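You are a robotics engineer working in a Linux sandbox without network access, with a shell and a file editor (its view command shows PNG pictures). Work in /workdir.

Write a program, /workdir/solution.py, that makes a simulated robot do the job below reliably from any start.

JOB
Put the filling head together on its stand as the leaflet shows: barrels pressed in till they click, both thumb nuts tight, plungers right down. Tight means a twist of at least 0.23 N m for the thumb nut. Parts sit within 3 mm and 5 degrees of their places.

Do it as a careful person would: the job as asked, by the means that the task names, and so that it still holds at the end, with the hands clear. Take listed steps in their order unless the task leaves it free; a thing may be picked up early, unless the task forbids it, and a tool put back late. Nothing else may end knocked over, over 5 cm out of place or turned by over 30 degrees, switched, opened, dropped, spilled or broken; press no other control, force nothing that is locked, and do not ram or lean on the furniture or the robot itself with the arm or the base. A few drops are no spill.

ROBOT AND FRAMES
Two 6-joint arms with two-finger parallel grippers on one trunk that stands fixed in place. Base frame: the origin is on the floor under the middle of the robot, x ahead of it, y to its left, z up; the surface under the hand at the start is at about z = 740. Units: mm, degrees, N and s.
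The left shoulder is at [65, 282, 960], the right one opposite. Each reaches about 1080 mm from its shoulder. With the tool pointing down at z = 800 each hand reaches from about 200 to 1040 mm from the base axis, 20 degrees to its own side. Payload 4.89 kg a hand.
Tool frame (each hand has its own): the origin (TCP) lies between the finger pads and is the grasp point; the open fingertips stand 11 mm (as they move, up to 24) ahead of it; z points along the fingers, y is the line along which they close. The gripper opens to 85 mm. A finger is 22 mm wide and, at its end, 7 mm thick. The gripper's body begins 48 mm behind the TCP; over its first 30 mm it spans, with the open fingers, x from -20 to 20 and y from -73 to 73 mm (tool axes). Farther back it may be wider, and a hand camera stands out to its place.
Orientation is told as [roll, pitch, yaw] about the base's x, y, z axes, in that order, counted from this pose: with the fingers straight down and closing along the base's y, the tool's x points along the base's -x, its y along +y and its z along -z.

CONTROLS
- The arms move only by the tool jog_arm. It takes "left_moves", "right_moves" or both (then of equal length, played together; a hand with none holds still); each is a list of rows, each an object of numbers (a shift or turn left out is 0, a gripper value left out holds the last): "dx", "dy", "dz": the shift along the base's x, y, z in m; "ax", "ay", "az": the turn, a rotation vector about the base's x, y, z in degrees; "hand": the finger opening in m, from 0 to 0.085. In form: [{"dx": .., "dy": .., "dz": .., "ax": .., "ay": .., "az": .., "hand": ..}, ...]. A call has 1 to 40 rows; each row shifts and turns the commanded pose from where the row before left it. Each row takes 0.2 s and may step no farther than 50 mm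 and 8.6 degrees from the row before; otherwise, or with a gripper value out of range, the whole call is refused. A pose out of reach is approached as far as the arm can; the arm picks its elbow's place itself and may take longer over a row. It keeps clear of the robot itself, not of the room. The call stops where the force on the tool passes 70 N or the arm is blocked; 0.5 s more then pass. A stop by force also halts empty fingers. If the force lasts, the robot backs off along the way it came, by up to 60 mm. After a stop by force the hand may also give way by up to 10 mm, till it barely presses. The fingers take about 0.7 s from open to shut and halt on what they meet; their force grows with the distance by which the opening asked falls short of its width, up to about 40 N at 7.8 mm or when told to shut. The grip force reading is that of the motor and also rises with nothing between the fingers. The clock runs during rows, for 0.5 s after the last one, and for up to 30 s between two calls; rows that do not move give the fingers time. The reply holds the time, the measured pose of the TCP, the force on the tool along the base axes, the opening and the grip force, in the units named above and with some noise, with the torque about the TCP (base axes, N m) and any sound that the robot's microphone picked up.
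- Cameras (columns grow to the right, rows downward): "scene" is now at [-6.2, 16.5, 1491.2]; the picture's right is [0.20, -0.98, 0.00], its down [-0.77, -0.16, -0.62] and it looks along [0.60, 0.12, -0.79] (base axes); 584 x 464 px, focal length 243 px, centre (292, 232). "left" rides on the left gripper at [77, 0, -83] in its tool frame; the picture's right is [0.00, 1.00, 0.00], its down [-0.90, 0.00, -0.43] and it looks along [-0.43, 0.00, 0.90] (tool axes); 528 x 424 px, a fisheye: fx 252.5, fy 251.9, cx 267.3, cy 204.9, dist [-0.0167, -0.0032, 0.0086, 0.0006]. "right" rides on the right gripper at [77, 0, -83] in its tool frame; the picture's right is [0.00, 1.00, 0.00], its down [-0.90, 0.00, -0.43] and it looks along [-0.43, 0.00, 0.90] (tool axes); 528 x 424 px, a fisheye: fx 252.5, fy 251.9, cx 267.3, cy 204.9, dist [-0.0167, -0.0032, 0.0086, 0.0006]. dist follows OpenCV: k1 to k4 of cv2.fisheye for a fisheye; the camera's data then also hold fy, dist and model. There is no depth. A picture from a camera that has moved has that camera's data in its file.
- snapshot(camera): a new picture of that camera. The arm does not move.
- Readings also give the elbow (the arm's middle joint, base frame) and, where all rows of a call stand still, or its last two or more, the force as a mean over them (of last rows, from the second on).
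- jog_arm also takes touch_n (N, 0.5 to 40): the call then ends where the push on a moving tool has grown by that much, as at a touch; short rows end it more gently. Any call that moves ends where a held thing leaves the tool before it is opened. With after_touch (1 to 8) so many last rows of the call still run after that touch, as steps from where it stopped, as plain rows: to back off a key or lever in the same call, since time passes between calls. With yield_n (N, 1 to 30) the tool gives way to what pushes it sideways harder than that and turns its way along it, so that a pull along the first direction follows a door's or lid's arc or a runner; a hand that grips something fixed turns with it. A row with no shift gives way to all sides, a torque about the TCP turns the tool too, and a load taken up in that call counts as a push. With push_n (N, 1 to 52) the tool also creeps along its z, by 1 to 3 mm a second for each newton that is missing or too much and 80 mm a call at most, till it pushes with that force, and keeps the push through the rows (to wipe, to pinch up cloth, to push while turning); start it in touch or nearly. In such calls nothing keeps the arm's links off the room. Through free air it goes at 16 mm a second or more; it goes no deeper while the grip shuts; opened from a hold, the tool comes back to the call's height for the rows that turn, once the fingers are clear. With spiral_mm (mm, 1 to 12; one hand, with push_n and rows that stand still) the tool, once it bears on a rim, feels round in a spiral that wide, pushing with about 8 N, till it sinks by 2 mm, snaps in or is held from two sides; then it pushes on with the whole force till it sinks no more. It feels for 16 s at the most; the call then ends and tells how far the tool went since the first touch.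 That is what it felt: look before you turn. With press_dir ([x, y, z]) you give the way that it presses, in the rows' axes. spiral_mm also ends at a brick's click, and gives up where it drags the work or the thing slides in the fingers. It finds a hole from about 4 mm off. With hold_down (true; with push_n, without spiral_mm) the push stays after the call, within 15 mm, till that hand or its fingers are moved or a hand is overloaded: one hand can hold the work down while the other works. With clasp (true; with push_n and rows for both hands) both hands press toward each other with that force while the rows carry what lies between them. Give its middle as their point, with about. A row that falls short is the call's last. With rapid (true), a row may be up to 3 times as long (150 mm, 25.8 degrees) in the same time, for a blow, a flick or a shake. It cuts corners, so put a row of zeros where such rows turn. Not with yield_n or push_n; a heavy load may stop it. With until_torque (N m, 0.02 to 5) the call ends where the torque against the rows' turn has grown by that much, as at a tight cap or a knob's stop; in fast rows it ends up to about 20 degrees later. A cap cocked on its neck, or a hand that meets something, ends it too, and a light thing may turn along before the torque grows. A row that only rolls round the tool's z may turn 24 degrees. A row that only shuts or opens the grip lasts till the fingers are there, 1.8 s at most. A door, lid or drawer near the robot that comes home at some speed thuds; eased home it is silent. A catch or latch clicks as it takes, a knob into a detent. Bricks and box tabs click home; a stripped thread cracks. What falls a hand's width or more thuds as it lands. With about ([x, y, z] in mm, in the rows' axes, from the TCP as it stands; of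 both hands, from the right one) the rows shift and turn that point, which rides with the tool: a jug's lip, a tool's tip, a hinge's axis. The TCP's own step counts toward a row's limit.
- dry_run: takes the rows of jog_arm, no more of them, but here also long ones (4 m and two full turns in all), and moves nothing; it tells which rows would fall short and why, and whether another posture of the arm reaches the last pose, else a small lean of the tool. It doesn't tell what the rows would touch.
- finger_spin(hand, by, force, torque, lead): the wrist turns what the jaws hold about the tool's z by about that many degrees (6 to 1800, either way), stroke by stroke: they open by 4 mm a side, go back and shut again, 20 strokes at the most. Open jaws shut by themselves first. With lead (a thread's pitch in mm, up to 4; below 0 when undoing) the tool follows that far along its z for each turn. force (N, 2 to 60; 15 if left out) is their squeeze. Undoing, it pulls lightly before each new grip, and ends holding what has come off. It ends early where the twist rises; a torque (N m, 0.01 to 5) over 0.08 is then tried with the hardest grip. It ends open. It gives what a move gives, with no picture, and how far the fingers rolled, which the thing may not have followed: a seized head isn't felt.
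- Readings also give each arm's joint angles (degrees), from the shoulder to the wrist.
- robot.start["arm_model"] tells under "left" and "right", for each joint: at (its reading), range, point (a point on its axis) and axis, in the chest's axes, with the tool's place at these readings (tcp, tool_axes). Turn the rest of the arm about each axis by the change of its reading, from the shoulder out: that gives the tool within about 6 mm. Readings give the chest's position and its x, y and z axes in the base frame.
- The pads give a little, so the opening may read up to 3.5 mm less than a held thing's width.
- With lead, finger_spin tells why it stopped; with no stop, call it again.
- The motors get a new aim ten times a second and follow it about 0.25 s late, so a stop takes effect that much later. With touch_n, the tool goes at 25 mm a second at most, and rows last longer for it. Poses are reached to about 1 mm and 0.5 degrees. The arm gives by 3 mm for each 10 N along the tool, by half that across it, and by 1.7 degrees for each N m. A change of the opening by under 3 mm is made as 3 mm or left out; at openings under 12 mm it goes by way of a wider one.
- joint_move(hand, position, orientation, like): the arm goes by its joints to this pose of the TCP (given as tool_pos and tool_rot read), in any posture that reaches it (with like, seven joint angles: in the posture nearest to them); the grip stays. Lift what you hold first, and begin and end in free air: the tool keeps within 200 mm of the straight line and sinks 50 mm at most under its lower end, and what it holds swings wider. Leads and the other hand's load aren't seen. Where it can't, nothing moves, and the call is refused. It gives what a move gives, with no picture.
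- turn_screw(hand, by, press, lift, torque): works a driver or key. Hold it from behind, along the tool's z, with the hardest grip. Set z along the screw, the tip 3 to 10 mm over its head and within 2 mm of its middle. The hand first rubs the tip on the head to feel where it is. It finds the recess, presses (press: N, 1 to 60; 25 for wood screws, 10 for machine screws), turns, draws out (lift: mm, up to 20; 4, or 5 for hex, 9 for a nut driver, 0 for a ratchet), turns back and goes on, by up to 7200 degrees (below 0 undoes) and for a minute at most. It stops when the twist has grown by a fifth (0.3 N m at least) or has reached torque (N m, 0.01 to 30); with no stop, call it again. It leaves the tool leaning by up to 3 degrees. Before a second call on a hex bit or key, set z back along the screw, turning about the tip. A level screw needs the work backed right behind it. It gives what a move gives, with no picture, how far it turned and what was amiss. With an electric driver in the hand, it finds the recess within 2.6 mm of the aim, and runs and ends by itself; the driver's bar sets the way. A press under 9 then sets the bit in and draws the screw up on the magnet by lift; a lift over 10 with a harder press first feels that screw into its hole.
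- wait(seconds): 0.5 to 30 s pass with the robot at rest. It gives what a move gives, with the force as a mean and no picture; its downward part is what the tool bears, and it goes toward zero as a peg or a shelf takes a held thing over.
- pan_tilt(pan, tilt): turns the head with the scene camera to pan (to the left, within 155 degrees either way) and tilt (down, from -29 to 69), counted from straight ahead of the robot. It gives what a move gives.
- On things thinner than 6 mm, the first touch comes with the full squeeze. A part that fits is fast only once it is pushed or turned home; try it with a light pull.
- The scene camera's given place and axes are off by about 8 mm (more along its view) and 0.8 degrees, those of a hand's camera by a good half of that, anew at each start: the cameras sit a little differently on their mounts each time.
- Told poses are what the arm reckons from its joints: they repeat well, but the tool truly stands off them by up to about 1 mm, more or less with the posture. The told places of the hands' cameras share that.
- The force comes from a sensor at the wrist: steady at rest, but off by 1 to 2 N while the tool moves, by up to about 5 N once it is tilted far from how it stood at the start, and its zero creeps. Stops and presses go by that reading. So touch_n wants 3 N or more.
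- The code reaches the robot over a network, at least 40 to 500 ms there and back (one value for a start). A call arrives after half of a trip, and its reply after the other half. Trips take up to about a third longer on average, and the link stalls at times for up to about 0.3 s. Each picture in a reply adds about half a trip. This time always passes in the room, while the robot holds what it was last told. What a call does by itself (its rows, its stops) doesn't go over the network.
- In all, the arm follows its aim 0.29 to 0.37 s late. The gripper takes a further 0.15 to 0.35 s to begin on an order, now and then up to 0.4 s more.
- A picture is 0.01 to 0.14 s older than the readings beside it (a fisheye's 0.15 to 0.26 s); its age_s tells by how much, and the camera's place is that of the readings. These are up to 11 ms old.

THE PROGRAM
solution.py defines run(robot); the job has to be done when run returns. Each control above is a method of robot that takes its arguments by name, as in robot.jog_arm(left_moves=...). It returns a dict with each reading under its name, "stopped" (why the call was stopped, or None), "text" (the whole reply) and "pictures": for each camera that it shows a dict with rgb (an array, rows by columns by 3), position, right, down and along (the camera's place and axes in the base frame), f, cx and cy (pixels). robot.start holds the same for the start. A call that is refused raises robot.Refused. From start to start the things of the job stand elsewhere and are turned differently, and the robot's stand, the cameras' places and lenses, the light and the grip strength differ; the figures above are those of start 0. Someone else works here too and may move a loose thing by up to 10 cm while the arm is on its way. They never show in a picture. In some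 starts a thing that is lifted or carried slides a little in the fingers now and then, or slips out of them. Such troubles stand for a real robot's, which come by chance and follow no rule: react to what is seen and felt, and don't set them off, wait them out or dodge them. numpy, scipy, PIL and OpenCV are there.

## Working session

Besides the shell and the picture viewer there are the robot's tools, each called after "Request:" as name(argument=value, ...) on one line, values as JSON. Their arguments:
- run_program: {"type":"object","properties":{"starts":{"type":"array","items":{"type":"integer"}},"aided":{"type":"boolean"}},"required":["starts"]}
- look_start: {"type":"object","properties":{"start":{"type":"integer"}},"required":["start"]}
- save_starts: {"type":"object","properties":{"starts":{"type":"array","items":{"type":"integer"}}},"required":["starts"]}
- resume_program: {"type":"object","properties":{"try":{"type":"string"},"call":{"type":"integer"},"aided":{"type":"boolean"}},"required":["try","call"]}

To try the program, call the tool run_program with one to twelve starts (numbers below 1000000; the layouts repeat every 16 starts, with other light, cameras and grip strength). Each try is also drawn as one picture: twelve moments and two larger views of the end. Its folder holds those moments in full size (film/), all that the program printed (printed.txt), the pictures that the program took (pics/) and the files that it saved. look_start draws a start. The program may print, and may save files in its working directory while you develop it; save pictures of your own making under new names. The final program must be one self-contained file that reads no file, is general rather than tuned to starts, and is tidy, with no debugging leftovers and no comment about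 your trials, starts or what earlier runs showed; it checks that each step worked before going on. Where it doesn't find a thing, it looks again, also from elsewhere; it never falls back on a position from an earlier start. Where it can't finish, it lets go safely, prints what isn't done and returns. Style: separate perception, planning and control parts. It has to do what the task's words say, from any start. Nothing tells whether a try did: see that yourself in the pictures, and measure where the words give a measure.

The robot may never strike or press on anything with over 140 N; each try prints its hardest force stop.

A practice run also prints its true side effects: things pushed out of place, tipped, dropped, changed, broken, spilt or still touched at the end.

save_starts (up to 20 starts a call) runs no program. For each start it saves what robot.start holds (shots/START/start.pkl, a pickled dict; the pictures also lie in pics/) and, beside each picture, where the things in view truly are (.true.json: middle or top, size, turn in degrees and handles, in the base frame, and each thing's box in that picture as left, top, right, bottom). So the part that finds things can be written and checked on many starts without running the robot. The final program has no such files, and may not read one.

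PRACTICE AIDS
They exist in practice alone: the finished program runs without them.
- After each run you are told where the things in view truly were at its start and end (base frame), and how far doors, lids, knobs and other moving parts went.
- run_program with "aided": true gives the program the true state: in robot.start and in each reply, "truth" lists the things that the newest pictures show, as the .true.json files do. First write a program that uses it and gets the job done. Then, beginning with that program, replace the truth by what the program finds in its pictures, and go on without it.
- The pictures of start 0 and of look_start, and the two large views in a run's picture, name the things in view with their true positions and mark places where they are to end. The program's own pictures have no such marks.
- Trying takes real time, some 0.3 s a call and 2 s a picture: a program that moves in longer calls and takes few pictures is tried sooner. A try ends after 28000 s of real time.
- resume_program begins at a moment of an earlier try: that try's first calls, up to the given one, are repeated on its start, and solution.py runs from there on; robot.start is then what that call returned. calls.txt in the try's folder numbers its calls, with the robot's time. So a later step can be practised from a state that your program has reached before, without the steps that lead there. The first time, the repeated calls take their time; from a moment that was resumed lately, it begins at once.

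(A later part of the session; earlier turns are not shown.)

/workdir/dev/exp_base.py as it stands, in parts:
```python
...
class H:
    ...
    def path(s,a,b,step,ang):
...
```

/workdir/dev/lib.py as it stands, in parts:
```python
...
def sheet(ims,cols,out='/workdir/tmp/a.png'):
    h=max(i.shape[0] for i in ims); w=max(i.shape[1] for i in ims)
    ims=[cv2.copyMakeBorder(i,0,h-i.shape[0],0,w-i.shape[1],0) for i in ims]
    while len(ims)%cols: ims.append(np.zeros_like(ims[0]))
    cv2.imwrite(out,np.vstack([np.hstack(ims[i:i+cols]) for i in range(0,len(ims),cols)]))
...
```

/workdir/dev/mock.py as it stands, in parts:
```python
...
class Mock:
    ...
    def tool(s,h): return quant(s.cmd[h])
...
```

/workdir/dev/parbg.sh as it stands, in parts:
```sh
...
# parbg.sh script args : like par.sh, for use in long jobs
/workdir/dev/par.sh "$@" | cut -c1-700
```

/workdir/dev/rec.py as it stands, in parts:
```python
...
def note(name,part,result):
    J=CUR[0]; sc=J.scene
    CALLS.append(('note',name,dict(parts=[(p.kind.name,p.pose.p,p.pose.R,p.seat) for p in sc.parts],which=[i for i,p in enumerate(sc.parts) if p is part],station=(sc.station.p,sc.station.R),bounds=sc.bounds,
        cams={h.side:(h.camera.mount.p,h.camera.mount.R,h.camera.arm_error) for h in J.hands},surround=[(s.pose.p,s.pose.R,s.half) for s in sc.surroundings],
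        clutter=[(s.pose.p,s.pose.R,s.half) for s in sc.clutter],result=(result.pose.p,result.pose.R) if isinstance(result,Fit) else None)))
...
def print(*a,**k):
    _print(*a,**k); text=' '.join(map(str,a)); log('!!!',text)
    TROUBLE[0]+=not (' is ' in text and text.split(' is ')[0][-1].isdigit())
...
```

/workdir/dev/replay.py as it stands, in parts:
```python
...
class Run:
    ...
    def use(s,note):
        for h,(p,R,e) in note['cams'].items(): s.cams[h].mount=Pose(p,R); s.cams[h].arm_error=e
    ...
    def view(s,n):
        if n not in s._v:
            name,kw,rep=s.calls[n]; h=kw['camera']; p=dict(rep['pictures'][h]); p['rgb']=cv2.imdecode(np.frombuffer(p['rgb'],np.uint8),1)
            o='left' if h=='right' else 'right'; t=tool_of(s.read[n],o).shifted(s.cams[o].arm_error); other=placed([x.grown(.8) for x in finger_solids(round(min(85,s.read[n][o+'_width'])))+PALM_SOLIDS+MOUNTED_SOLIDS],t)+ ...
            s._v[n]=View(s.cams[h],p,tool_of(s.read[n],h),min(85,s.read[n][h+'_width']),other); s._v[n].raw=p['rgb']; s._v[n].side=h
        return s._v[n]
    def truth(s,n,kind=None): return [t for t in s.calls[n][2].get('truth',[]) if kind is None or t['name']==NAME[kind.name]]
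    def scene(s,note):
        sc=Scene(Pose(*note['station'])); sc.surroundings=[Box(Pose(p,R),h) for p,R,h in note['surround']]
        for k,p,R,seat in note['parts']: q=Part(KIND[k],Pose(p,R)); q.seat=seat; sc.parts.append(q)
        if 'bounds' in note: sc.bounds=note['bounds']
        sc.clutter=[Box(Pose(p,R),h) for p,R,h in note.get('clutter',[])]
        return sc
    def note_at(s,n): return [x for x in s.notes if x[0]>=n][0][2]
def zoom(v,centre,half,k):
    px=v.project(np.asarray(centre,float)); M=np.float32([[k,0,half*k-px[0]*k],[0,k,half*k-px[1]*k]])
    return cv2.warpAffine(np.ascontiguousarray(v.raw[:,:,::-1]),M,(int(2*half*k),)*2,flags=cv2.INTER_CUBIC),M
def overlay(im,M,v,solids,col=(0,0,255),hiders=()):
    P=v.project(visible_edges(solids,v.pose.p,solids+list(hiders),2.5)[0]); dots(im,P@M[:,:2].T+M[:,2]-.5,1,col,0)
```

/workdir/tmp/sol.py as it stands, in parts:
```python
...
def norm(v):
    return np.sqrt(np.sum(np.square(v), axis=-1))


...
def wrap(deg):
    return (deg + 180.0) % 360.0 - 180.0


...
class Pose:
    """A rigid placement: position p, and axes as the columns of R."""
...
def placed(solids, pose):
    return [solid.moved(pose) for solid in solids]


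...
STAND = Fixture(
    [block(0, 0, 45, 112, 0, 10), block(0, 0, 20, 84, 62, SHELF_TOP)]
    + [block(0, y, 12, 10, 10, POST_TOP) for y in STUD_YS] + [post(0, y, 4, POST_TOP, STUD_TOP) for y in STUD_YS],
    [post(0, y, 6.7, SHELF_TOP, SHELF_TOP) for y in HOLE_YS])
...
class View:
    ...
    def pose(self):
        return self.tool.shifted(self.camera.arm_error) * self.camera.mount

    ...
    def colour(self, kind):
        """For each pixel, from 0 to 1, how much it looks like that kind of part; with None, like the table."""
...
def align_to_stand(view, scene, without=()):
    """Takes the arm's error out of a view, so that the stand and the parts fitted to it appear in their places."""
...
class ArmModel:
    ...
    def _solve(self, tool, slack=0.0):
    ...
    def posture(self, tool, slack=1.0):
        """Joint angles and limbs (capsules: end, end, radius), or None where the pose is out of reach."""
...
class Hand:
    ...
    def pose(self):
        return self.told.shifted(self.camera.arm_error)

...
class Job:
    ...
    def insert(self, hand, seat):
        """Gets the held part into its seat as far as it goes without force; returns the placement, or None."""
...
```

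```bash
cd /workdir; cat src/b_models.py; cat src/l_space.py
```

```text
# ======================================================================================================
# Models: the station, the parts and the gripper
# ======================================================================================================

TABLE_HEIGHT = 740.0

# The station's frame stands on the table under the middle hole of the shelf, with x to the rear.
HOLE_YS = (0, -42, 42)
STUD_YS = (-94, 94)
SHELF_TOP, POST_TOP, STUD_TOP = 72, 140, 164
PLATE_REST = Pose([-120, 0, 20])
PEGS = [np.array([10, 215 + y, 4]) for y in (-44, 0, 44)]
PLUNGER_SLOTS = [np.array([10, -215 + y, 6]) for y in (-44, 0, 44)]

Fixture = namedtuple("Fixture", "solids holes")
STAND = Fixture(
    [block(0, 0, 45, 112, 0, 10), block(0, 0, 20, 84, 62, SHELF_TOP)]
    + [block(0, y, 12, 10, 10, POST_TOP) for y in STUD_YS] + [post(0, y, 4, POST_TOP, STUD_TOP) for y in STUD_YS],
    [post(0, y, 6.7, SHELF_TOP, SHELF_TOP) for y in HOLE_YS])
NOZZLE_RACK = Fixture([block(-80, 215, 18, 78, 0, 3), block(-80, 215, 16, 62, 3, 46)],
                      [post(-80, 215 + y, 6.5, 46, 46) for y in (-44, 0, 44)])
PEG_PLATE = Fixture([block(10, 215, 18, 78, 0, 4)] + [post(x, y, 7.6, z, 18) for x, y, z in PEGS], [])
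PLUNGER_RACK = Fixture([block(10, -215, 18, 78, 0, 3), block(10, -215, 16, 62, 3, 26)],
                       [post(x, y, 8.6, 26, 26) for x, y, _ in PLUNGER_SLOTS])
LANDMARKS = [STAND, NOZZLE_RACK, PEG_PLATE, PLUNGER_RACK]
FIXED_SOLIDS = ([solid for fixture in LANDMARKS for solid in fixture.solids]
                + [block(0, 0, 25, 64, 10, 16), block(-120, 0, 22, 95, 0, 3)]
                + [block(-120, y, 18, 5, 3, 16) for y in (-66, 66)])

LEAFLET_HALF_WIDTH, LEAFLET_HALF_DEPTH, LEAFLET_HEIGHT = 210, 96.5, 265


def leaflet_solids():
    """The two leaves of a tent card that stands about its frame's origin and faces along -x."""
    lean = np.degrees(np.arctan2(LEAFLET_HALF_DEPTH, LEAFLET_HEIGHT))
    half = [1, LEAFLET_HALF_WIDTH, np.hypot(LEAFLET_HALF_DEPTH, LEAFLET_HEIGHT) / 2]
    return [Box(Pose([side * (LEAFLET_HALF_DEPTH / 2 - 1), 0, LEAFLET_HEIGHT / 2], turn(-side * lean * Y)), half)
            for side in (-1, 1)]


class Kind:
    """A kind of part. Its frame lies at its middle, with z up as it sits in the filling head.

    solids: the first is the body that is gripped; so many as painted tells have the kind's colour.
    tilts: those of its axis in which it rests on a table; layings: those in which it may be let go there.
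    seats: its places in the station's frame; entry: how far over its seat it first meets a rim.
    """

    def __init__(self, name, solids, painted, tilts, layings, seats, entry, holes=()):
        self.name, self.solids, self.painted, self.holes = name, solids, solids[:painted], list(holes)
        self.tilts, self.layings = tilts, layings
        self.seats, self.entry = [np.array(seat, float) for seat in seats], entry
        self.body = solids[0]
        self.round, self.reversible = isinstance(self.body, Cylinder), len(solids) == 1
        self.width, self.size = 2 * self.body.half[0], self.body.half.max()
        self.grain = self.body.half.prod() ** (1 / 3) / 6
        self.skin = np.vstack([solid.skin(5) for solid in solids])
        self.reach = self.skin[:, 2].max()
        self.blob = np.average([solid.pose.p for solid in self.painted], axis=0,
                               weights=[solid.half[0] * solid.half[2] for solid in self.painted])

    def height(self, axes):
        """How far its middle stands above its lowest point."""
        return -(self.skin @ axes[2]).min()


NOZZLE = Kind("nozzle", [post(0, 0, 14, 11, 27), post(0, 0, 6, 1, 11), post(0, 0, 3.5, -3, 1), post(0, 0, 1.5, -27, -3)],
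              painted=3, tilts=(89.5, 72, 180), layings=(89.5, 55), seats=[(0, y, 61) for y in HOLE_YS], entry=38)
BARREL = Kind("barrel", [post(0, 0, 11, -40, 40)],
              painted=1, tilts=(90, 0), layings=(90, 0), seats=[(0, y, 118) for y in HOLE_YS], entry=10)
PLATE = Kind("guide plate", [block(0, 0, 18, 108, -4, 4)],
             painted=1, tilts=(0,), layings=(0, 20, -20, 40, -40), seats=[(0, 0, POST_TOP + 4)], entry=24,
             holes=[post(0, y, 12, 4, 4) for y in HOLE_YS])
NUT = Kind("thumb nut", [post(0, 0, 14, -3, 8.5), post(0, 0, 8.5, -8.5, -3)],
           painted=2, tilts=(0, 180, 90), layings=(0, 90), seats=[(0, y, POST_TOP + 16.5) for y in STUD_YS], entry=16,
           holes=[post(0, 0, 4, z, z) for z in (-8.5, 8.5)])
PLUNGER = Kind("plunger", [post(0, 0, 11, 43, 57), post(0, 0, 3, -47, 43), post(0, 0, 8, 4, 11), post(0, 0, 8, -57, -47)],
               painted=1, tilts=(88.3,), layings=(88.3, 60), seats=[(0, y, 135) for y in HOLE_YS], entry=80)
KINDS = [NOZZLE, BARREL, PLATE, NUT, PLUNGER]
RACKED = {BARREL: [peg + 40 * Z for peg in PEGS], PLATE: [PLATE_REST.p],
          PLUNGER: [slot + 57 * Z for slot in PLUNGER_SLOTS]}


class Part:
    """One part: where it is believed to be, and the number of the seat in which it is fitted."""

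    def __init__(self, kind, pose):
        self.kind, self.pose, self.seat = kind, pose, None

    @property
    def solids(self):
        return placed(self.kind.solids, self.pose)


class Scene:
    """All that is known to stand on the table."""

    def __init__(self, station):
        self.station = station
        self.fixtures = placed(FIXED_SOLIDS, station)
        self.surroundings, self.clutter, self.parts = [], [], []
        self.bounds = np.array([[-400, -560], [380, 560]], float)

    @property
    def table(self):
        return self.station.p[2]

    def seat(self, kind, index):
        return self.station * Pose(kind.seats[index])

    def open_seats(self, kind):
        """The seats of this kind that are empty, if the parts that go in before it are all fitted."""
        fitted = [(part.kind, part.seat) for part in self.parts]
        ready = all((earlier, index) in fitted for earlier in KINDS[:KINDS.index(kind)] for index in range(len(earlier.seats)))
        return [index for index in range(len(kind.seats)) if ready and (kind, index) not in fitted]

    def loose(self, kind):
        return [part for part in self.parts if part.kind is kind and part.seat is None]

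    def part_solids(self, without=()):
        return [solid for part in self.parts if part not in without for solid in part.solids]

    def solids(self, without=()):
        return self.fixtures + self.surroundings + self.part_solids(without)

    def obstacles(self, without=()):
        """The solids to keep clear of, with a wide berth for what is no part of the job."""
        clutter = [box for box in self.clutter if all(box.distance(part.pose.p) > 0 for part in self.parts)]
        return self.fixtures + [solid.grown(8) for solid in self.surroundings] + clutter + self.part_solids(without)


def bar(start, end, half_width, half_thickness):
    """A flat link between two points of the tool's y-z plane."""
    start, end = np.r_[0, start], np.r_[0, end]
    along = end - start
    return Box(Pose((start + end) / 2, axes_from(along, cross(along, X))),
               [half_width, half_thickness, norm(along) / 2 + 4])


WIDEST = 85.0
PAD_HALF_WIDTH, PAD_LENGTH = 11.0, 37.5


def fingertip(opening):
    """How far the fingertips stand ahead of the TCP."""
    return np.sqrt(57.5 ** 2 - (min(opening, WIDEST) / 2 - 5.7) ** 2) - 33


@lru_cache(maxsize=None)
def finger_solids(opening):
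    tip, gap = fingertip(opening), opening / 2
    elbow = np.interp(opening, [28, WIDEST], [59.5, 62]), np.interp(opening, [0, 28, WIDEST], [-63, -71, -87])
    solids = []
    for side in (-1, 1):
        inner, outer = (side * (gap + 7.5), tip - 44.5), (side * (gap + 25.5), tip - 51)
        solids += [block(0, side * (gap + 3.75), PAD_HALF_WIDTH, 3.75, tip - PAD_LENGTH, tip),
                   block(0, side * (gap + 10.5), 8, 3, tip - 42, tip - 6),
                   bar(inner, outer, 13.5, 6.5),
                   bar(outer, (side * elbow[0], elbow[1]), 13.5, 6.5),
                   bar(inner, (side * 13.2, -77.5), 19.5, 6.5)]
    return solids


PALM_SOLIDS = [block(0, 0, 20, 20, -80, -50), block(0, 0, 25, 36, -100, -64), post(0, 0, 38, -145, -92)]
MOUNTED_SOLIDS = [block(-43, 0, 12, 15, -120, -80), block(55, 0, 25, 16, -128, -102),
                  Box(Pose([85, 0, -99], turn(-25.5 * Y)), [23, 23, 21])]


# ======================================================================================================
# Planning: free space
# ======================================================================================================

TRUNK = block(0, 0, 150, 250, 0, 1600)
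ROOMY = 14.0


class Cloud:
    """Points on a body, in small clumps, each clump with the margin that it is given."""

    def __init__(self, *groups):
        clumps = [(clump, margin) for points, margin in groups for clump in self._split(points)]
        self.points = np.array([np.resize(clump, (20, 3)) for clump, _ in clumps])
        self.margins = np.array([margin for _, margin in clumps])
        self.middles = self.points.mean(axis=1)
        self.radii = norm(self.points - self.middles[:, None]).max(axis=1)

    def _split(self, points):
        if len(points) <= 20:
            return [points]
        ordered = points[np.argsort(points[:, np.ptp(points, axis=0).argmax()], kind="stable")]
        return [clump for half in np.array_split(ordered, 2) for clump in self._split(half)]


def outer_skin(solids, spacing):
    skins = [solid.skin(spacing) for solid in solids]
    return np.vstack([skin[np.all([other.distance(skin) > -0.5 for other in solids], axis=0)] for skin in skins])


@lru_cache(maxsize=None)
def hand_cloud(opening):
    solids = finger_solids(opening)
    tips = [solid for index, solid in enumerate(solids) if index % 5 < 2]
    links = [solid for solid in solids if solid not in tips]
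    return Cloud((outer_skin(tips, 4), 0), (outer_skin(links, 8), 2), (outer_skin(PALM_SOLIDS + MOUNTED_SOLIDS, 14), 7))


@lru_cache(maxsize=None)
def part_cloud(kind):
    return Cloud((kind.skin, 0))


def limb_solids(arm, tool):
    posture = arm.posture(tool, slack=0)
    return [Cylinder(Pose((a + b) / 2, axes_along(b - a)), [radius, radius, norm(b - a) / 2 + radius / 2])
            for a, b, radius in (posture[1] if posture else [])]


def arm_hull(arm, tool):
    """A generous hull of an arm and its hand."""
    return placed([post(0, 0, 72, -150, 25), block(70, 0, 42, 28, -135, -68)], tool) + limb_solids(arm, tool)


class Space:
    """Where one arm may go: within its reach, above the floor and clear of the solids."""

    def __init__(self, arm, solids, floor):
        self.arm, self.solids, self.floor = arm, solids, floor
        self.places, self.axes, self.halves, self.round, corners = map(np.array, zip(
            *[(solid.pose.p, solid.pose.R, solid.half, isinstance(solid, Cylinder), solid.corners) for solid in solids]))
        self.low, self.high = corners.min(axis=1), corners.max(axis=1)

    def _distances(self, which, points):
        local = np.abs((points - self.places[which, None]) @ self.axes[which])
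        x, y, z = np.moveaxis(local, 2, 0)
        round_ = self.round[which, None]
        x, y, z = (np.where(round_, np.hypot(x, y), x), y * ~round_, z) - self.halves[which].T[..., None]
        outside = np.sqrt(np.maximum(x, 0) ** 2 + np.maximum(y, 0) ** 2 + np.maximum(z, 0) ** 2)
        return outside + np.minimum(np.maximum(np.maximum(x, y), z), 0)

    def _ball_gaps(self, middles, radii, enough):
        """The solids that come near any of the balls, and each one's gap to each ball."""
        reach = radii[:, None] + enough
        boxed = (self.low < (middles + reach).max(axis=0)) & (self.high > (middles - reach).min(axis=0))
        which = np.flatnonzero(boxed.all(axis=1))
        return which, self._distances(which, middles) - radii

    def body_gap(self, cloud, pose, enough=ROOMY):
        """From a body to the nearest solid, less its margins; enough at the most."""
        which, gaps = self._ball_gaps(pose.to_world(cloud.middles), cloud.radii + cloud.margins, enough)
        solids, clumps = np.nonzero(gaps < enough)
        gaps = self._distances(which[solids], pose.to_world(cloud.points[clumps])) - cloud.margins[clumps, None]
        return gaps.min(initial=enough)

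    def gap(self, tool, opening, load=None, enough=ROOMY, slack=1.0):
        """How far the arm, the hand and its load (kind, pose in the tool) keep from the solids; below zero if not."""
        for cloud, pose in [(hand_cloud(round(opening)), tool)] + ([(part_cloud(load[0]), tool * load[1])] if load else []):
            if ((cloud.points @ pose.R[2]).min(axis=1) - cloud.margins).min() + pose.p[2] < self.floor:
                return -np.inf
            enough = self.body_gap(cloud, pose, enough)
            if enough < -3:
                return enough
        posture = self.arm.posture(tool, slack)
        if posture is None:
            return -np.inf
        ends, radii = np.array([limb[:2] for limb in posture[1][1:]]), np.array([limb[2] + 8 for limb in posture[1][1:]])
        limbs, shares = np.repeat(np.arange(4), [9, 3, 3, 3]), np.r_[np.linspace(0.3, 1, 9), [0, 0.5, 1] * 3][:, None]
        middles = ends[limbs, 0] * (1 - shares) + ends[limbs, 1] * shares
        if (middles[:, 2] - radii[limbs]).min() < self.floor:
            return -np.inf
        return self._ball_gaps(middles, radii[limbs], enough)[1].min(initial=enough)

    def gap_along(self, tool, shift, opening, enough):
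        """The least gap on a short straight move."""
        for share in np.linspace(1, 0, int(norm(shift) / 10) + 1, endpoint=False):
            enough = self.gap(tool.shifted(share * shift), opening, None, enough)
            if enough < 0:
                break
        return enough

    def route(self, start, goal, opening, load=None, patience=60):
        """The legs (each a glide) of a clear way that rises no more than it must, or None."""
        ends = [(pose, self.gap(pose, opening, load, slack=0)) for pose in (start, goal)]
        if ends[1][1] < 0:
            return None

        def clear(pose, berth):
            wanted = min([berth] + [max(gap, -2) + berth / 90 * norm(pose.p - end.p) for end, gap in ends])
            return self.gap(pose, opening, load, wanted, slack=0) > wanted - 1

        @lru_cache(maxsize=None)
        def leg(a, b, berth):
            poses = glide(self.arm, a, b) or []
            return poses if all(clear(pose, berth) for pose in poses[1::2] + poses[::2]) else []

        for berth in (ROOMY, ROOMY / 2.5):
            for vias in self._detours(start, goal, patience):
                corners = list(zip([start] + vias, vias + [goal]))
                if all(leg(a, b, berth) for a, b in corners):
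                    return [leg(a, b, berth) for a, b in corners]
        return None

    def _detours(self, start, goal, patience):
        yield []
        heights = [self.floor + rise for rise in (80, 120, 160, 200, 250, 310)]
        raised = {(pose, height): pose.shifted((height - pose.p[2]) * Z) for pose in (start, goal) for height in heights
                  if height > pose.p[2] + 15}
        for height in heights:
            first, last = ([raised[pose, height]] if (pose, height) in raised else [] for pose in (start, goal))
            yield from (first, last, first + last)
        random = np.random.default_rng(2)
        exits, entries = ([[]] + [[pose.shifted(reach * way)] for reach in (30, 70, 130)
                                  for way in (Z, -pose.axis, unit(Z - X))] for pose in (start, goal))
        for attempt in range(patience):
            place = (start.p + goal.p) / 2 + [-80, 0, 0] + random.normal(0, 110, 3)
            place[2] = self.floor + random.uniform(150, 380)
            middle = [Pose(place, hand_axes(tilt_and_roll(random.choice([start, goal]).R)[1]))] * (attempt % 3 > 0)
            yield exits[random.integers(len(exits))] + middle + entries[random.integers(len(entries))]


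def viewpoints(camera, point):
    """Tool poses from which the camera sees the point, well clear of the fingers."""
    for distance, yaw, lean in product((230, 300), range(-180, 180, 30), (-55, -40, -25, -5, 15, 35)):
        axes, ahead = hand_axes(yaw, lean), unit([0.1 if lean < -30 else -0.27, 0, 1])
        yield Pose(point - axes @ (camera.mount.p + distance * ahead), axes)
```

```bash
cd /workdir; cat > tmp/q2.py <<'E'
import sys; sys.path.insert(0,'dev')
from replay import *
ims=[]
for name,ns in (('012_start19',(106,108)),('012_start19',(246,247))):
  r=Run(name); note=r.note_at(ns[1]); r.use(note); sc=r.scene(note); part=sc.parts[note['which'][0]]; pose=Pose(*note['result'])
  for n in ns:
    v=r.view(n); t0=v.tool.p; align_to_stand(v,sc,[part]); print(v.tool.p-t0, norm(v.pose.p-pose.p), [t for t in r.truth(n,part.kind) if norm(pose.p-t['centre'])<10])
    im,M=zoom(v,pose.p-20*Z,75,3); raw=im.copy(); overlay(im,M,v,placed(part.kind.solids,pose)); overlay(im,M,v,placed(STAND.solids+STAND.holes,sc.station),(0,255,255))
    mask=cv2.warpAffine(np.dstack([v.colour(part.kind)*255]*3).astype(np.uint8),M,im.shape[1::-1])
    ims+=[raw,im,mask]
sheet(ims[:6],3); sheet(ims[6:],3,'/workdir/tmp/b.png')
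E
OMP_NUM_THREADS=1 python3 tmp/q2.py
```

```text
[0.2  0.13 0.48] 135.89978113498344 [{'name': 'filling nozzle', 'centre': [624.0, 56.0, 855.0], 'size': [28.0, 28.0, 54.0], 'yaw': 23.0, 'tilt': 1, 'foot_top_z': [827.0, 882.0]}]
[0.15 0.11 0.23] 308.1840169120803 [{'name': 'filling nozzle', 'centre': [623.0, 56.0, 855.0], 'size': [28.0, 28.0, 54.0], 'yaw': 23.0, 'tilt': 1, 'foot_top_z': [827.0, 882.0]}]
[-0.08 -0.61  0.4 ] 134.89727894340493 [{'name': 'thumb nut', 'centre': [624.0, -80.0, 927.0], 'size': [28.0, 28.0, 17.0], 'yaw': -27.0, 'tilt': 2, 'foot_top_z': [918.0, 936.0]}]
[ 0.67  0.32 -0.27] 232.43078029775197 [{'name': 'thumb nut', 'centre': [624.0, -80.0, 927.0], 'size': [28.0, 28.0, 17.0], 'yaw': -27.0, 'tilt': 2, 'foot_top_z': [918.0, 936.0]}]
```

View /workdir/tmp/a.png

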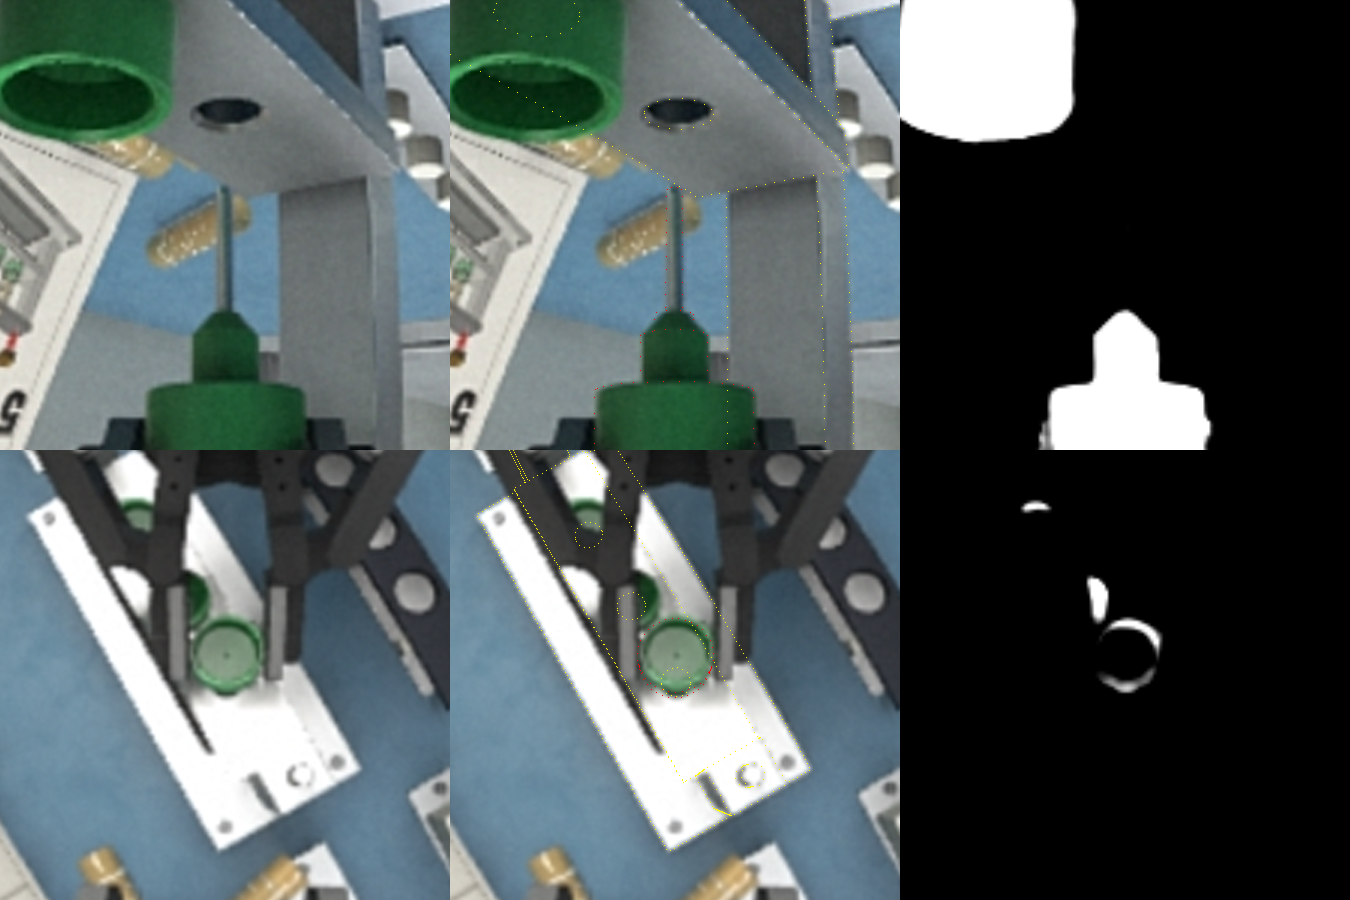

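```bash
cd /workdir; cat dev/mock.py; cat src/k_arm.py
```

```text
"""kinematic mock: python3 dev/mock.py MODE layouts...   MODE: plain | trouble[seed] ; env V=1 verbose"""
from lib import *
import traceback,io,contextlib
VERB=os.environ.get('V')
class Refused(Exception): pass
def quant(p): return Pose(np.round(p.p),turn(np.round(rotvec(p.R@TOOL_DOWN.T)*2)/2)@TOOL_DOWN)
class Mock:
    Refused=Refused
    def __init__(s,i,seed):
        s.start=pickle.load(open(f'/workdir/shots/{i}/start.pkl','rb')); s.sc=scene_of(i); s.rng=np.random.default_rng(seed or 0); s.trouble=seed is not None
        s.cmd={h:tool_of(s.start,h) for h in('left','right')}; s.w={h:85. for h in s.cmd}; s.held={h:None for h in s.cmd}
        s.arm={h:ArmModel(s.start['arm_model'][h],s.start['chest position']) for h in s.cmd}
        s.t=0; s.n=0; s.snaps=0; s.bad=[]; s.ev=[]; s.cpu=time.process_time(); s.spun={}
    def tool(s,h): return quant(s.cmd[h])
    def reply(s,stopped=None,text=''):
        r=dict(stopped=stopped,text=text,clock=s.t)
        for h in s.cmd:
            t=s.tool(h); r[h+'_tool_pos']=t.p; r[h+'_tool_rot']=Rotation.from_matrix(t.R@TOOL_DOWN.T).as_euler('xyz',degrees=True); r[h+'_width']=s.w[h]
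        return r
    def tick(s,dt):
        s.n+=1; s.t+=dt+min(30,time.process_time()-s.cpu)
    def snapshot(s,camera):
        s.tick(.5); s.snaps+=1; s.cpu=time.process_time(); return dict(pictures={camera:{'x':1}})
    def seatz(s,part):
        for k,q in enumerate(part.kind.seats):
            l=s.sc.seat(part.kind,k).to_local(part.pose.p)
            if np.hypot(*l[:2])<2.2 and abs(part.pose.axis[2])>.995 and l[2]<part.kind.entry+3 and l[2]>-8: return k,l[2]
    def rest(s,part,near_):
        k=part.kind
        for _ in range(300):
            tilt=s.rng.choice(k.tilts if k.round else [0,0,32,-25,90]); R=turn(s.rng.uniform(0,360)*Z)@turn(tilt*Y)
            p=near_+s.rng.normal(0,50,3); p[2]=s.sc.table+k.height(R); pose=Pose(p,R)
            if intrusion(k,pose,s.sc.obstacles([part]),0)<-.3 and s.sc.station.to_local(p)[0]>s.sc.bounds[0,0]+20 and s.sc.station.to_local(p)[0]<110: part.pose=pose; return
    def jog_arm(s,left_moves=None,right_moves=None,touch_n=None):
        h='left' if left_moves else 'right'; rows=left_moves or right_moves; o='right' if left_moves else 'left'
        assert 1<=len(rows)<=40; s.tick(.9); stopped=None; text=''
        for r in rows:
            d=np.array([r.get(k,0) for k in('dx','dy','dz')])*1000; a=np.array([r.get(k,0) for k in('ax','ay','az')])
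            assert norm(d)<=50 and norm(a)<=8.6 and 0<=r.get('hand',0)<=.085,r
        hold=s.held[h]
        if s.trouble and not hold and not touch_n and len(rows)>8 and s.rng.random()<.04:
            loose=[p for p in s.sc.parts if p.seat is None and p.pose.p[2]<s.sc.table+20 and p.kind.round and not any(x and x[0] is p for x in s.held.values())]
            if loose: p=min(loose,key=lambda p:KINDS.index(p.kind)+s.rng.random()); s.rest(p,p.pose.p); s.ev.append('move '+p.kind.name[:4])
        others=placed(finger_solids(round(s.w[o]))+PALM_SOLIDS+MOUNTED_SOLIDS,s.tool(o))+limb_solids(s.arm[o],s.tool(o))
        for r in rows:
            d=np.array([r.get(k,0) for k in('dx','dy','dz')])*1000; a=np.array([r.get(k,0) for k in('ax','ay','az')]); s.t+=.2; hold=s.held[h]
            if 'hand' in r:
                s.t+=1; w=r['hand']*1000; t=s.tool(h)
                if w<s.w[h]:
                    s.w[h]=w
                    for p in s.sc.parts:
                        q=t.to_local(p.pose.to_world(np.vstack([x.skin(1.5) for x in p.kind.solids]))); tip=fingertip(p.kind.width)
                        q=q[(np.abs(q[:,0])<11)&(q[:,2]<tip+1)&(q[:,2]>tip-37)&(np.abs(q[:,1])<44)]
                        if len(q) and q[:,1].min()<0<q[:,1].max() and np.ptp(q[:,1])>w:
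                            s.w[h]=np.ptp(q[:,1]); p.pose=p.pose.shifted(-t.R[:,1]*(q[:,1].max()+q[:,1].min())/2); s.held[h]=(p,t.inverse()*p.pose); p.seat=None
                else:
                    s.w[h]=w
                    if hold: s.held[h]=None; s.settle(hold[0])
                continue
            if not norm(d) and not norm(a): continue
            old=s.cmd[h]; s.cmd[h]=Pose(old.p+d,turn(a)@old.R); t=s.tool(h)
            if s.arm[h].posture(t,0) is None: s.bad.append(f'#{s.n} unreachable')
            sp=Space(s.arm[h],s.sc.solids([hold and hold[0]])+others,s.sc.table-3)
            g=sp.body_gap(hand_cloud(round(s.w[h])),t,3); hit=g<-2.2 or (t.to_world(hand_cloud(round(s.w[h])).points)[...,2].min()<s.sc.table-1)
            if not touch_n and sp.gap(t,s.w[h],None,3,slack=0)<-3: hit=True
            if hold:
                p=hold[0]; was=p.pose; p.pose=t*hold[1]; z=s.seatz(p)
                if z:
                    if z[1]<(4.5 if p.kind is NUT else -.5): hit=True; text='heard: snap' if p.kind is BARREL else ''
                elif d[2]<0 or not touch_n: hit|=intrusion(p.kind,p.pose,near(sp.solids,p.pose.p,130),s.sc.table)>(.5 if touch_n else 1.5)
                if s.trouble and not touch_n and s.rng.random()<.012:
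                    if s.rng.random()<.5: s.held[h]=(p,t.inverse()*p.pose.shifted(-3*(Z-t.R[:,1]*t.R[2,1]))); s.ev.append('slide '+p.kind.name[:4])
                    else: s.held[h]=None; s.w[h]=0; s.rest(p,p.pose.p); s.ev.append(f'drop {p.kind.name[:4]}{angle(p.pose.axis,Z):.0f}'); stopped='the held thing left the tool'; break
            if hit:
                if touch_n:
                    s.cmd[h]=old; stopped='touch'
                    if hold: p.pose=was
                    else: s.bad.append(f'#{s.n} touch {g:.1f}')
                    break
                s.bad.append(f'#{s.n} HIT {g:.1f}')
        if VERB=='2': print(f'  #{s.n} t{s.t:.0f} {h[0]} {len(rows)} {touch_n}',s.sc.station.to_local(s.tool(h).p).round(),s.w[h],stopped)
        s.cpu=time.process_time(); return s.reply(stopped,text)
    def settle(s,p):
        z=s.seatz(p)
        if z and z[1]<14: p.pose=s.sc.seat(p.kind,z[0]); p.seat=z[0]; return
        k=p.kind; a=angle(p.pose.axis,Z); drop=p.pose.p[2]-k.height(p.pose.R)-s.sc.table
        if drop>6: s.bad.append(f'#{s.n} released {drop:.0f} high')
        tilt=min(k.tilts+((180,) if k.reversible else ()),key=lambda t:abs(t-a)) if k is not NOZZLE else 89.5
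        R=swing(p.pose.axis,turn(bearing(p.pose.axis)*Z)@turn(tilt*Y)@Z)@p.pose.R; p.pose=Pose([*p.pose.p[:2],s.sc.table+k.height(R)],R)
    def finger_spin(s,hand,by,lead,torque):
        s.tick(125); p=s.held[hand][0]; s.held[hand]=None; s.cmd[hand]=s.cmd[hand].shifted(-5*Z); s.w[hand]=41; s.settle(p); s.cpu=time.process_time()
        return s.reply('rose to the torque asked for')
class FakeView:
    def __init__(s,camera,pic,tool,*a): s.pose=tool*camera.mount
def install(M):
    sol.View=FakeView; sol.Evidence=lambda k,*a:k; sol.align_to_stand=lambda v,*a:v
    sol.find_station_roughly=lambda v:(M.sc.station.shifted([4,-3,0]),1.); sol.calibrate=lambda v,r:(M.sc.station,.9)
    def surround(sc,v): sc.bounds=M.sc.bounds; sc.surroundings=M.sc.surroundings
    def clutter(sc,v): sc.clutter=M.sc.clutter
    sol.find_surroundings=surround; sol.find_clutter=clutter
    noisy=lambda pose,k=.25:pose.shifted(M.rng.normal(0,k,3)*[1,1,.3])
    sol.find_parts=lambda k,sc,v,n,around=None:[Part(k,noisy(p.pose)) for p in M.sc.parts if p.kind is k and all(norm(q.pose.p-p.pose.p)>4 for q in sc.parts if q.kind is k)][:n]
    def nearest(k,pose,far):
        p=min([p for p in M.sc.parts if p.kind is k],key=lambda p:norm(p.pose.p-pose.p)); R=p.pose.R
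        if k.round: R=swing(pose.axis,p.pose.axis*(np.sign(p.pose.axis@pose.axis) if k.reversible else 1))@pose.R
        else: R=min([R@turn(a) for a in(0*X,180*X,180*Y,180*Z)],key=lambda R:norm(rotvec(R@pose.R.T)))
        ok=norm(p.pose.p-pose.p)<far and norm(rotvec(R@pose.R.T))<20
        return Fit(noisy(Pose(p.pose.p,R)),.8*ok,.6*ok)
    sol.fit_again=lambda p,v,sc:nearest(p.kind,p.pose,8); sol.fit_held=lambda p,t,v,sc:(M.two.append(len(v)),nearest(p.kind,p.pose,14))[1]; sol.fit_upright=lambda k,pose,rise:nearest(k,pose,rise)
    M.two=[]
_np=Planner.next_pick
def np_(s,parts,seat):
    t=time.process_time(); r=_np(s,parts,seat); t=time.process_time()-t; SLOW.append(t)
    if VERB: print(r and f"=== {r[0].part.kind.name} {r[0].hand.side} direct={r[1]} at{s.scene.station.to_local(r[0].part.pose.p).round()} tilt{angle(r[0].part.pose.axis,Z):.0f} slant{angle(r[0].grip.tool.axis,-Z):.0f} w{r[0].grip.width:.0f} cost{r[0].grip.cost:.1f} open{r[0].opening:.0f} lean{angle(r[0].tool.axis,-Z):.0f} {t:.1f}s")
    LAY.append(bool(r and not r[1])); return r
Planner.next_pick=np_
mode=sys.argv[1]
for i in map(int,sys.argv[2:]):
    M=Mock(i,None if mode=='plain' else int(mode[7:] or 0)*16+i); install(M); SLOW=[]; LAY=[]; out=io.StringIO(); t=time.time()
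    with contextlib.redirect_stdout(sys.stdout if VERB else out):
        try: run(M)
        except Exception: print(traceback.format_exc()[-900:])
    ok=all(p.seat is not None for p in M.sc.parts); L=[l for l in out.getvalue().splitlines() if not(' is ' in l and l[0].isupper() and l.split(' is ')[0][-1].isdigit()) and 'put together' not in l and 'slipped' not in l and "where it was" not in l]
    print(f"{i}: {'ok' if ok else 'FAIL'} t{M.t:.0f} calls{M.n} snaps{M.snaps} lay{sum(LAY)} single{M.two.count(1)}/{len(M.two)} slowest{max(SLOW,default=0):.0f} real{time.time()-t:.0f}",M.ev or '',M.bad[:6] or '',' | '.join(f'{L.count(l)}x {l}' for l in dict.fromkeys(L))[:900],flush=True)
# ======================================================================================================
# Planning: reach
# ======================================================================================================

class ArmModel:
    """Closed-form kinematics of one arm, in the posture that it starts in (elbow up)."""

    JOINTS = (0, 1, 3, 4, 5, 6)

    def __init__(self, model, chest):
        point = np.array(model["point"]) + chest
        axis = np.array(model["axis"])
        tool = Pose(np.array(model["tcp"]) + chest, np.array(model["tool_axes"]).T)
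        side = unit(axis[1])
        self.base = point[0]
        self.wrist_to_tcp = (tool.p - point[5]) @ tool.axis
        wrist = tool.p - self.wrist_to_tcp * tool.axis
        self.offsets = [(q - self.base) @ side for q in (point[1], point[4], wrist)]
        self.upper, self.fore, self.link = (
            norm(cross(b - a, side))
            for a, b in ((point[1], point[3]), (point[3], point[4]), (point[4], wrist)))
        self.limits = np.array(model["range"])[list(self.JOINTS)]
        angles, _, own_axes = self._solve(tool)
        self.signs = np.sign(np.sum(axis[list(self.JOINTS)] * own_axes, axis=1))
        self.zeros = np.array(model["at"])[list(self.JOINTS)] - self.signs * angles

    def _solve(self, tool, slack=0.0):
        wrist = tool.p - self.wrist_to_tcp * tool.axis
        flat = (wrist - self.base)[:2]
        if np.hypot(*flat) < abs(self.offsets[2]) + 60 + 30 * slack:
            return None
        azimuth = np.degrees(np.arctan2(flat[1], flat[0]) - np.arcsin(self.offsets[2] / np.hypot(*flat)))
        out, side = heading(azimuth), heading(azimuth + 90)
        link = unit(cross(tool.axis, side))
        knuckle = wrist - self.link * link
        span = knuckle - self.base - self.offsets[2] * side
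        reach = norm(span)
        if not 150 < reach < self.upper + self.fore - 2 - 12 * slack:
            return None
        lift = np.arccos((self.upper ** 2 + reach ** 2 - self.fore ** 2) / (2 * self.upper * reach))
        upper = turn(-np.degrees(lift) * side) @ span * (self.upper / reach)
        angles = np.array([
            azimuth, angle_about(out, upper, side), angle_about(upper, span - upper, side),
            angle_about(span - upper, link, side), angle_about(side, tool.axis, link),
            angle_about(link, tool.R[:, 0], tool.axis)])
        shoulder, fore = (self.base + offset * side for offset in self.offsets[:2])
        outward = np.sign(self.offsets[2]) * side
        limbs = [(shoulder, shoulder + upper, 62), (fore + upper, fore + span, 48),
                 (fore + span - 15 * outward, knuckle, 52), (knuckle - 15 * link, wrist, 52),
                 (wrist - 15 * tool.axis, wrist + 60 * tool.axis, 48)]
        return angles, limbs, np.array([Z, side, side, side, link, tool.axis])

    def posture(self, tool, slack=1.0):
        """Joint angles and limbs (capsules: end, end, radius), or None where the pose is out of reach."""
        solved = self._solve(tool, slack)
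        if solved is None:
            return None
        middle = self.limits.mean(axis=1)
        joints = middle + wrap(self.zeros + self.signs * solved[0] - middle)
        if np.any(joints < self.limits[:, 0] + 4 * slack) or np.any(joints > self.limits[:, 1] - 4 * slack):
            return None
        if abs(abs(joints[4]) - 90) > 70 - 5 * slack:
            return None
        return joints, solved[1]


def tilt_and_roll(axes):
    tilt = swing(-Z, axes[:, 2])
    return rotvec(tilt), angle_about(Y, tilt.T @ axes[:, 1], Z)


def hand_axes(yaw, lean=0.0):
    """Fingers down, with the camera looking along yaw; lean raises the fingers toward that side."""
    return turn(yaw * Z) @ turn(-lean * Y) @ TOOL_DOWN


def glide(arm, start, goal):
    """The poses of a straight move, up to 16 mm and 4 degrees apart; None where the arm can't follow.

    The hand rolls the long way round where the wrist doesn't allow the short one.
    """
    (tilt, roll), (last_tilt, last_roll) = tilt_and_roll(start.R), tilt_and_roll(goal.R)
    short, first = wrap(last_roll - roll), arm.posture(start, slack=0)
    for rolled in (short, short - np.copysign(360, short)):
        count = int(max(norm(goal.p - start.p) / 16, (norm(last_tilt - tilt) + abs(rolled)) / 4)) + 1
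        poses = [Pose(start.p + u * (goal.p - start.p),
                      turn(tilt + u * (last_tilt - tilt)) @ hand_axes(roll + u * rolled))
                 for u in np.arange(1, count + 1) / count]
        postures = [first] + [arm.posture(pose, slack=0.5) for pose in poses]
        if all(postures) and np.abs(np.diff([joints for joints, _ in postures], axis=0)).max() < 25:
            return poses
    return None
```

```bash
cd /workdir; V=1 OMP_NUM_THREADS=1 timeout 560 python3 dev/mock.py trouble2 5 > tmp/m5.txt 2>&1; grep -n -B25 -A22 -m1 'unreachable' tmp/m5.txt | cut -c1-200
```

```text
26-=== guide plate right direct=True at[-120.    0.   20.] tilt1 slant0 w36 cost1.5 open52 lean1 0.2s
27-Mishap: the right arm has no clear way.
28-=== guide plate right direct=True at[-120.    0.   20.] tilt1 slant0 w36 cost2.5 open52 lean1 0.1s
29-Mishap: the right arm has no clear way.
30-=== guide plate right direct=True at[-120.    0.   20.] tilt1 slant0 w36 cost0.0 open52 lean1 0.2s
31-Mishap: the right arm has no clear way.
32-=== guide plate right direct=True at[-120.    0.   20.] tilt1 slant0 w36 cost4.0 open52 lean1 0.2s
33-Mishap: the right arm has no clear way.
34-=== guide plate right direct=True at[-120.    0.   20.] tilt1 slant0 w36 cost4.0 open52 lean1 0.1s
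35-Mishap: the right arm has no clear way.
36-=== guide plate right direct=True at[-120.    0.   20.] tilt1 slant0 w36 cost1.5 open52 lean1 0.2s
37-Mishap: the right arm has no clear way.
38-=== guide plate right direct=True at[-120.    0.   20.] tilt1 slant0 w36 cost1.5 open52 lean1 0.1s
39-Mishap: the right arm has no clear way.
40-=== guide plate right direct=True at[-120.    0.   20.] tilt1 slant0 w36 cost2.5 open52 lean1 0.1s
41-Mishap: the right arm has no clear way.
42-=== guide plate right direct=True at[-120.    1.   20.] tilt1 slant0 w36 cost0.0 open52 lean1 0.9s
43-Mishap: the right arm has no clear way.
44-=== guide plate right direct=True at[-120.    1.   20.] tilt1 slant0 w36 cost4.0 open52 lean1 0.3s
45-Mishap: the right arm has no clear way.
46-=== guide plate right direct=True at[-120.    1.   20.] tilt1 slant0 w36 cost4.0 open52 lean1 0.3s
47-Mishap: the right arm has no clear way.
48-=== guide plate right direct=True at[-120.    1.   20.] tilt1 slant0 w36 cost1.5 open52 lean1 0.4s
49-Mishap: the right arm has no clear way.
50-Not done: guide plate 1, thumb nut 1, thumb nut 2, plunger 1, plunger 2, plunger 3.
51:5: FAIL t955 calls284 snaps76 lay3 single3/6 slowest3 real179 ['drop barr0', 'slide barr'] ['#111 unreachable', '#111 unreachable', '#111 unreachable', '#111 unreachable', '#111 unreachable', '#111
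```

```bash
cd /workdir; cat > tmp/q3.py <<'E'
import sys,re
src=open('/workdir/dev/mock.py').read()
src=src.replace("if s.arm[h].posture(t,0) is None: s.bad.append(f'#{s.n} unreachable')","""if s.arm[h].posture(t,0) is None:
                so=s.arm[h]._solve(t); print('UNREACH',s.n,h,t.p,t.axis,so and (s.arm[h].limits.mean(1)+wrap(s.arm[h].zeros+s.arm[h].signs*so[0]-s.arm[h].limits.mean(1))),s.arm[h].limits.T); traceback.print_stack(limit=8); os._exit(0)""")
sys.path.insert(0,'/workdir/dev'); sys.argv=['x','trouble2','5']; exec(src)
E
V=2 OMP_NUM_THREADS=1 python3 -u tmp/q3.py 2>&1 | tail -32 | cut -c1-200
```

```text
  #95 t274 r 18 None [-294. -445.  380.] 85.0 None
  #96 t280 l 23 None [ -7.  31. 150.] 28.028836053387877 None
  #98 t287 r 23 None [ 110. -148.  221.] 85.0 None
  #100 t293 l 27 5.0 [ -6.  31. 101.] 28.028836053387877 None
  #101 t296 l 3 None [ -6.  31. 101.] 32.52883605338788 None
  #102 t299 l 12 10 [ -6.  31. 146.] 32.52883605338788 None
  #104 t310 r 36 None [ -0. 116. 189.] 85.0 None
Nozzle 3 is set into the shelf.
=== barrel left direct=True at[ 80. 141.  11.] tilt90 slant55 w22 cost0.3 open38 lean35 0.3s
Mishap: the left arm has no clear way.
  #106 t315 l 10 15 [-22.   3. 169.] 32.52883605338788 None
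  #107 t318 l 11 15 [-22.   3. 209.] 32.52883605338788 None
  #108 t321 l 11 15 [-22.   3. 249.] 32.52883605338788 None
  #109 t324 r 11 15 [ -0. 116. 229.] 85.0 None
  #110 t327 r 11 15 [ -0. 116. 269.] 85.0 None
UNREACH 111 right [ 674.   81. 1027.] [ 0.01 -0.43 -0.9 ] None [[-170.  -95.    2.  -66. -170. -175.]
 [ 170.  112.  164.  273.  170.  175.]]
  File "/workdir/tmp/sol.py", line 2230, in fill
    self.recover(mishap)
  File "/workdir/tmp/sol.py", line 2217, in recover
    self.withdraw(hand)
  File "/workdir/tmp/sol.py", line 1940, in withdraw
    hand.shift(40 * way, touch=15)
  File "/workdir/tmp/sol.py", line 1843, in shift
    return self.feel((self.pose.shifted(shift), pace), touch=touch)
  File "/workdir/tmp/sol.py", line 1839, in feel
    self.jog(rows_through(poses[0], poses[1:]) + STILL, touch_n=touch)
  File "/workdir/tmp/sol.py", line 1811, in jog
    stopped = self._call(self.robot.jog_arm, **{f"{self.side}_moves": rows[first:first + 40]}, **options)
  File "/workdir/tmp/sol.py", line 1793, in _call
    reply = control(**arguments)
  File "<string>", line 63, in jog_arm
```

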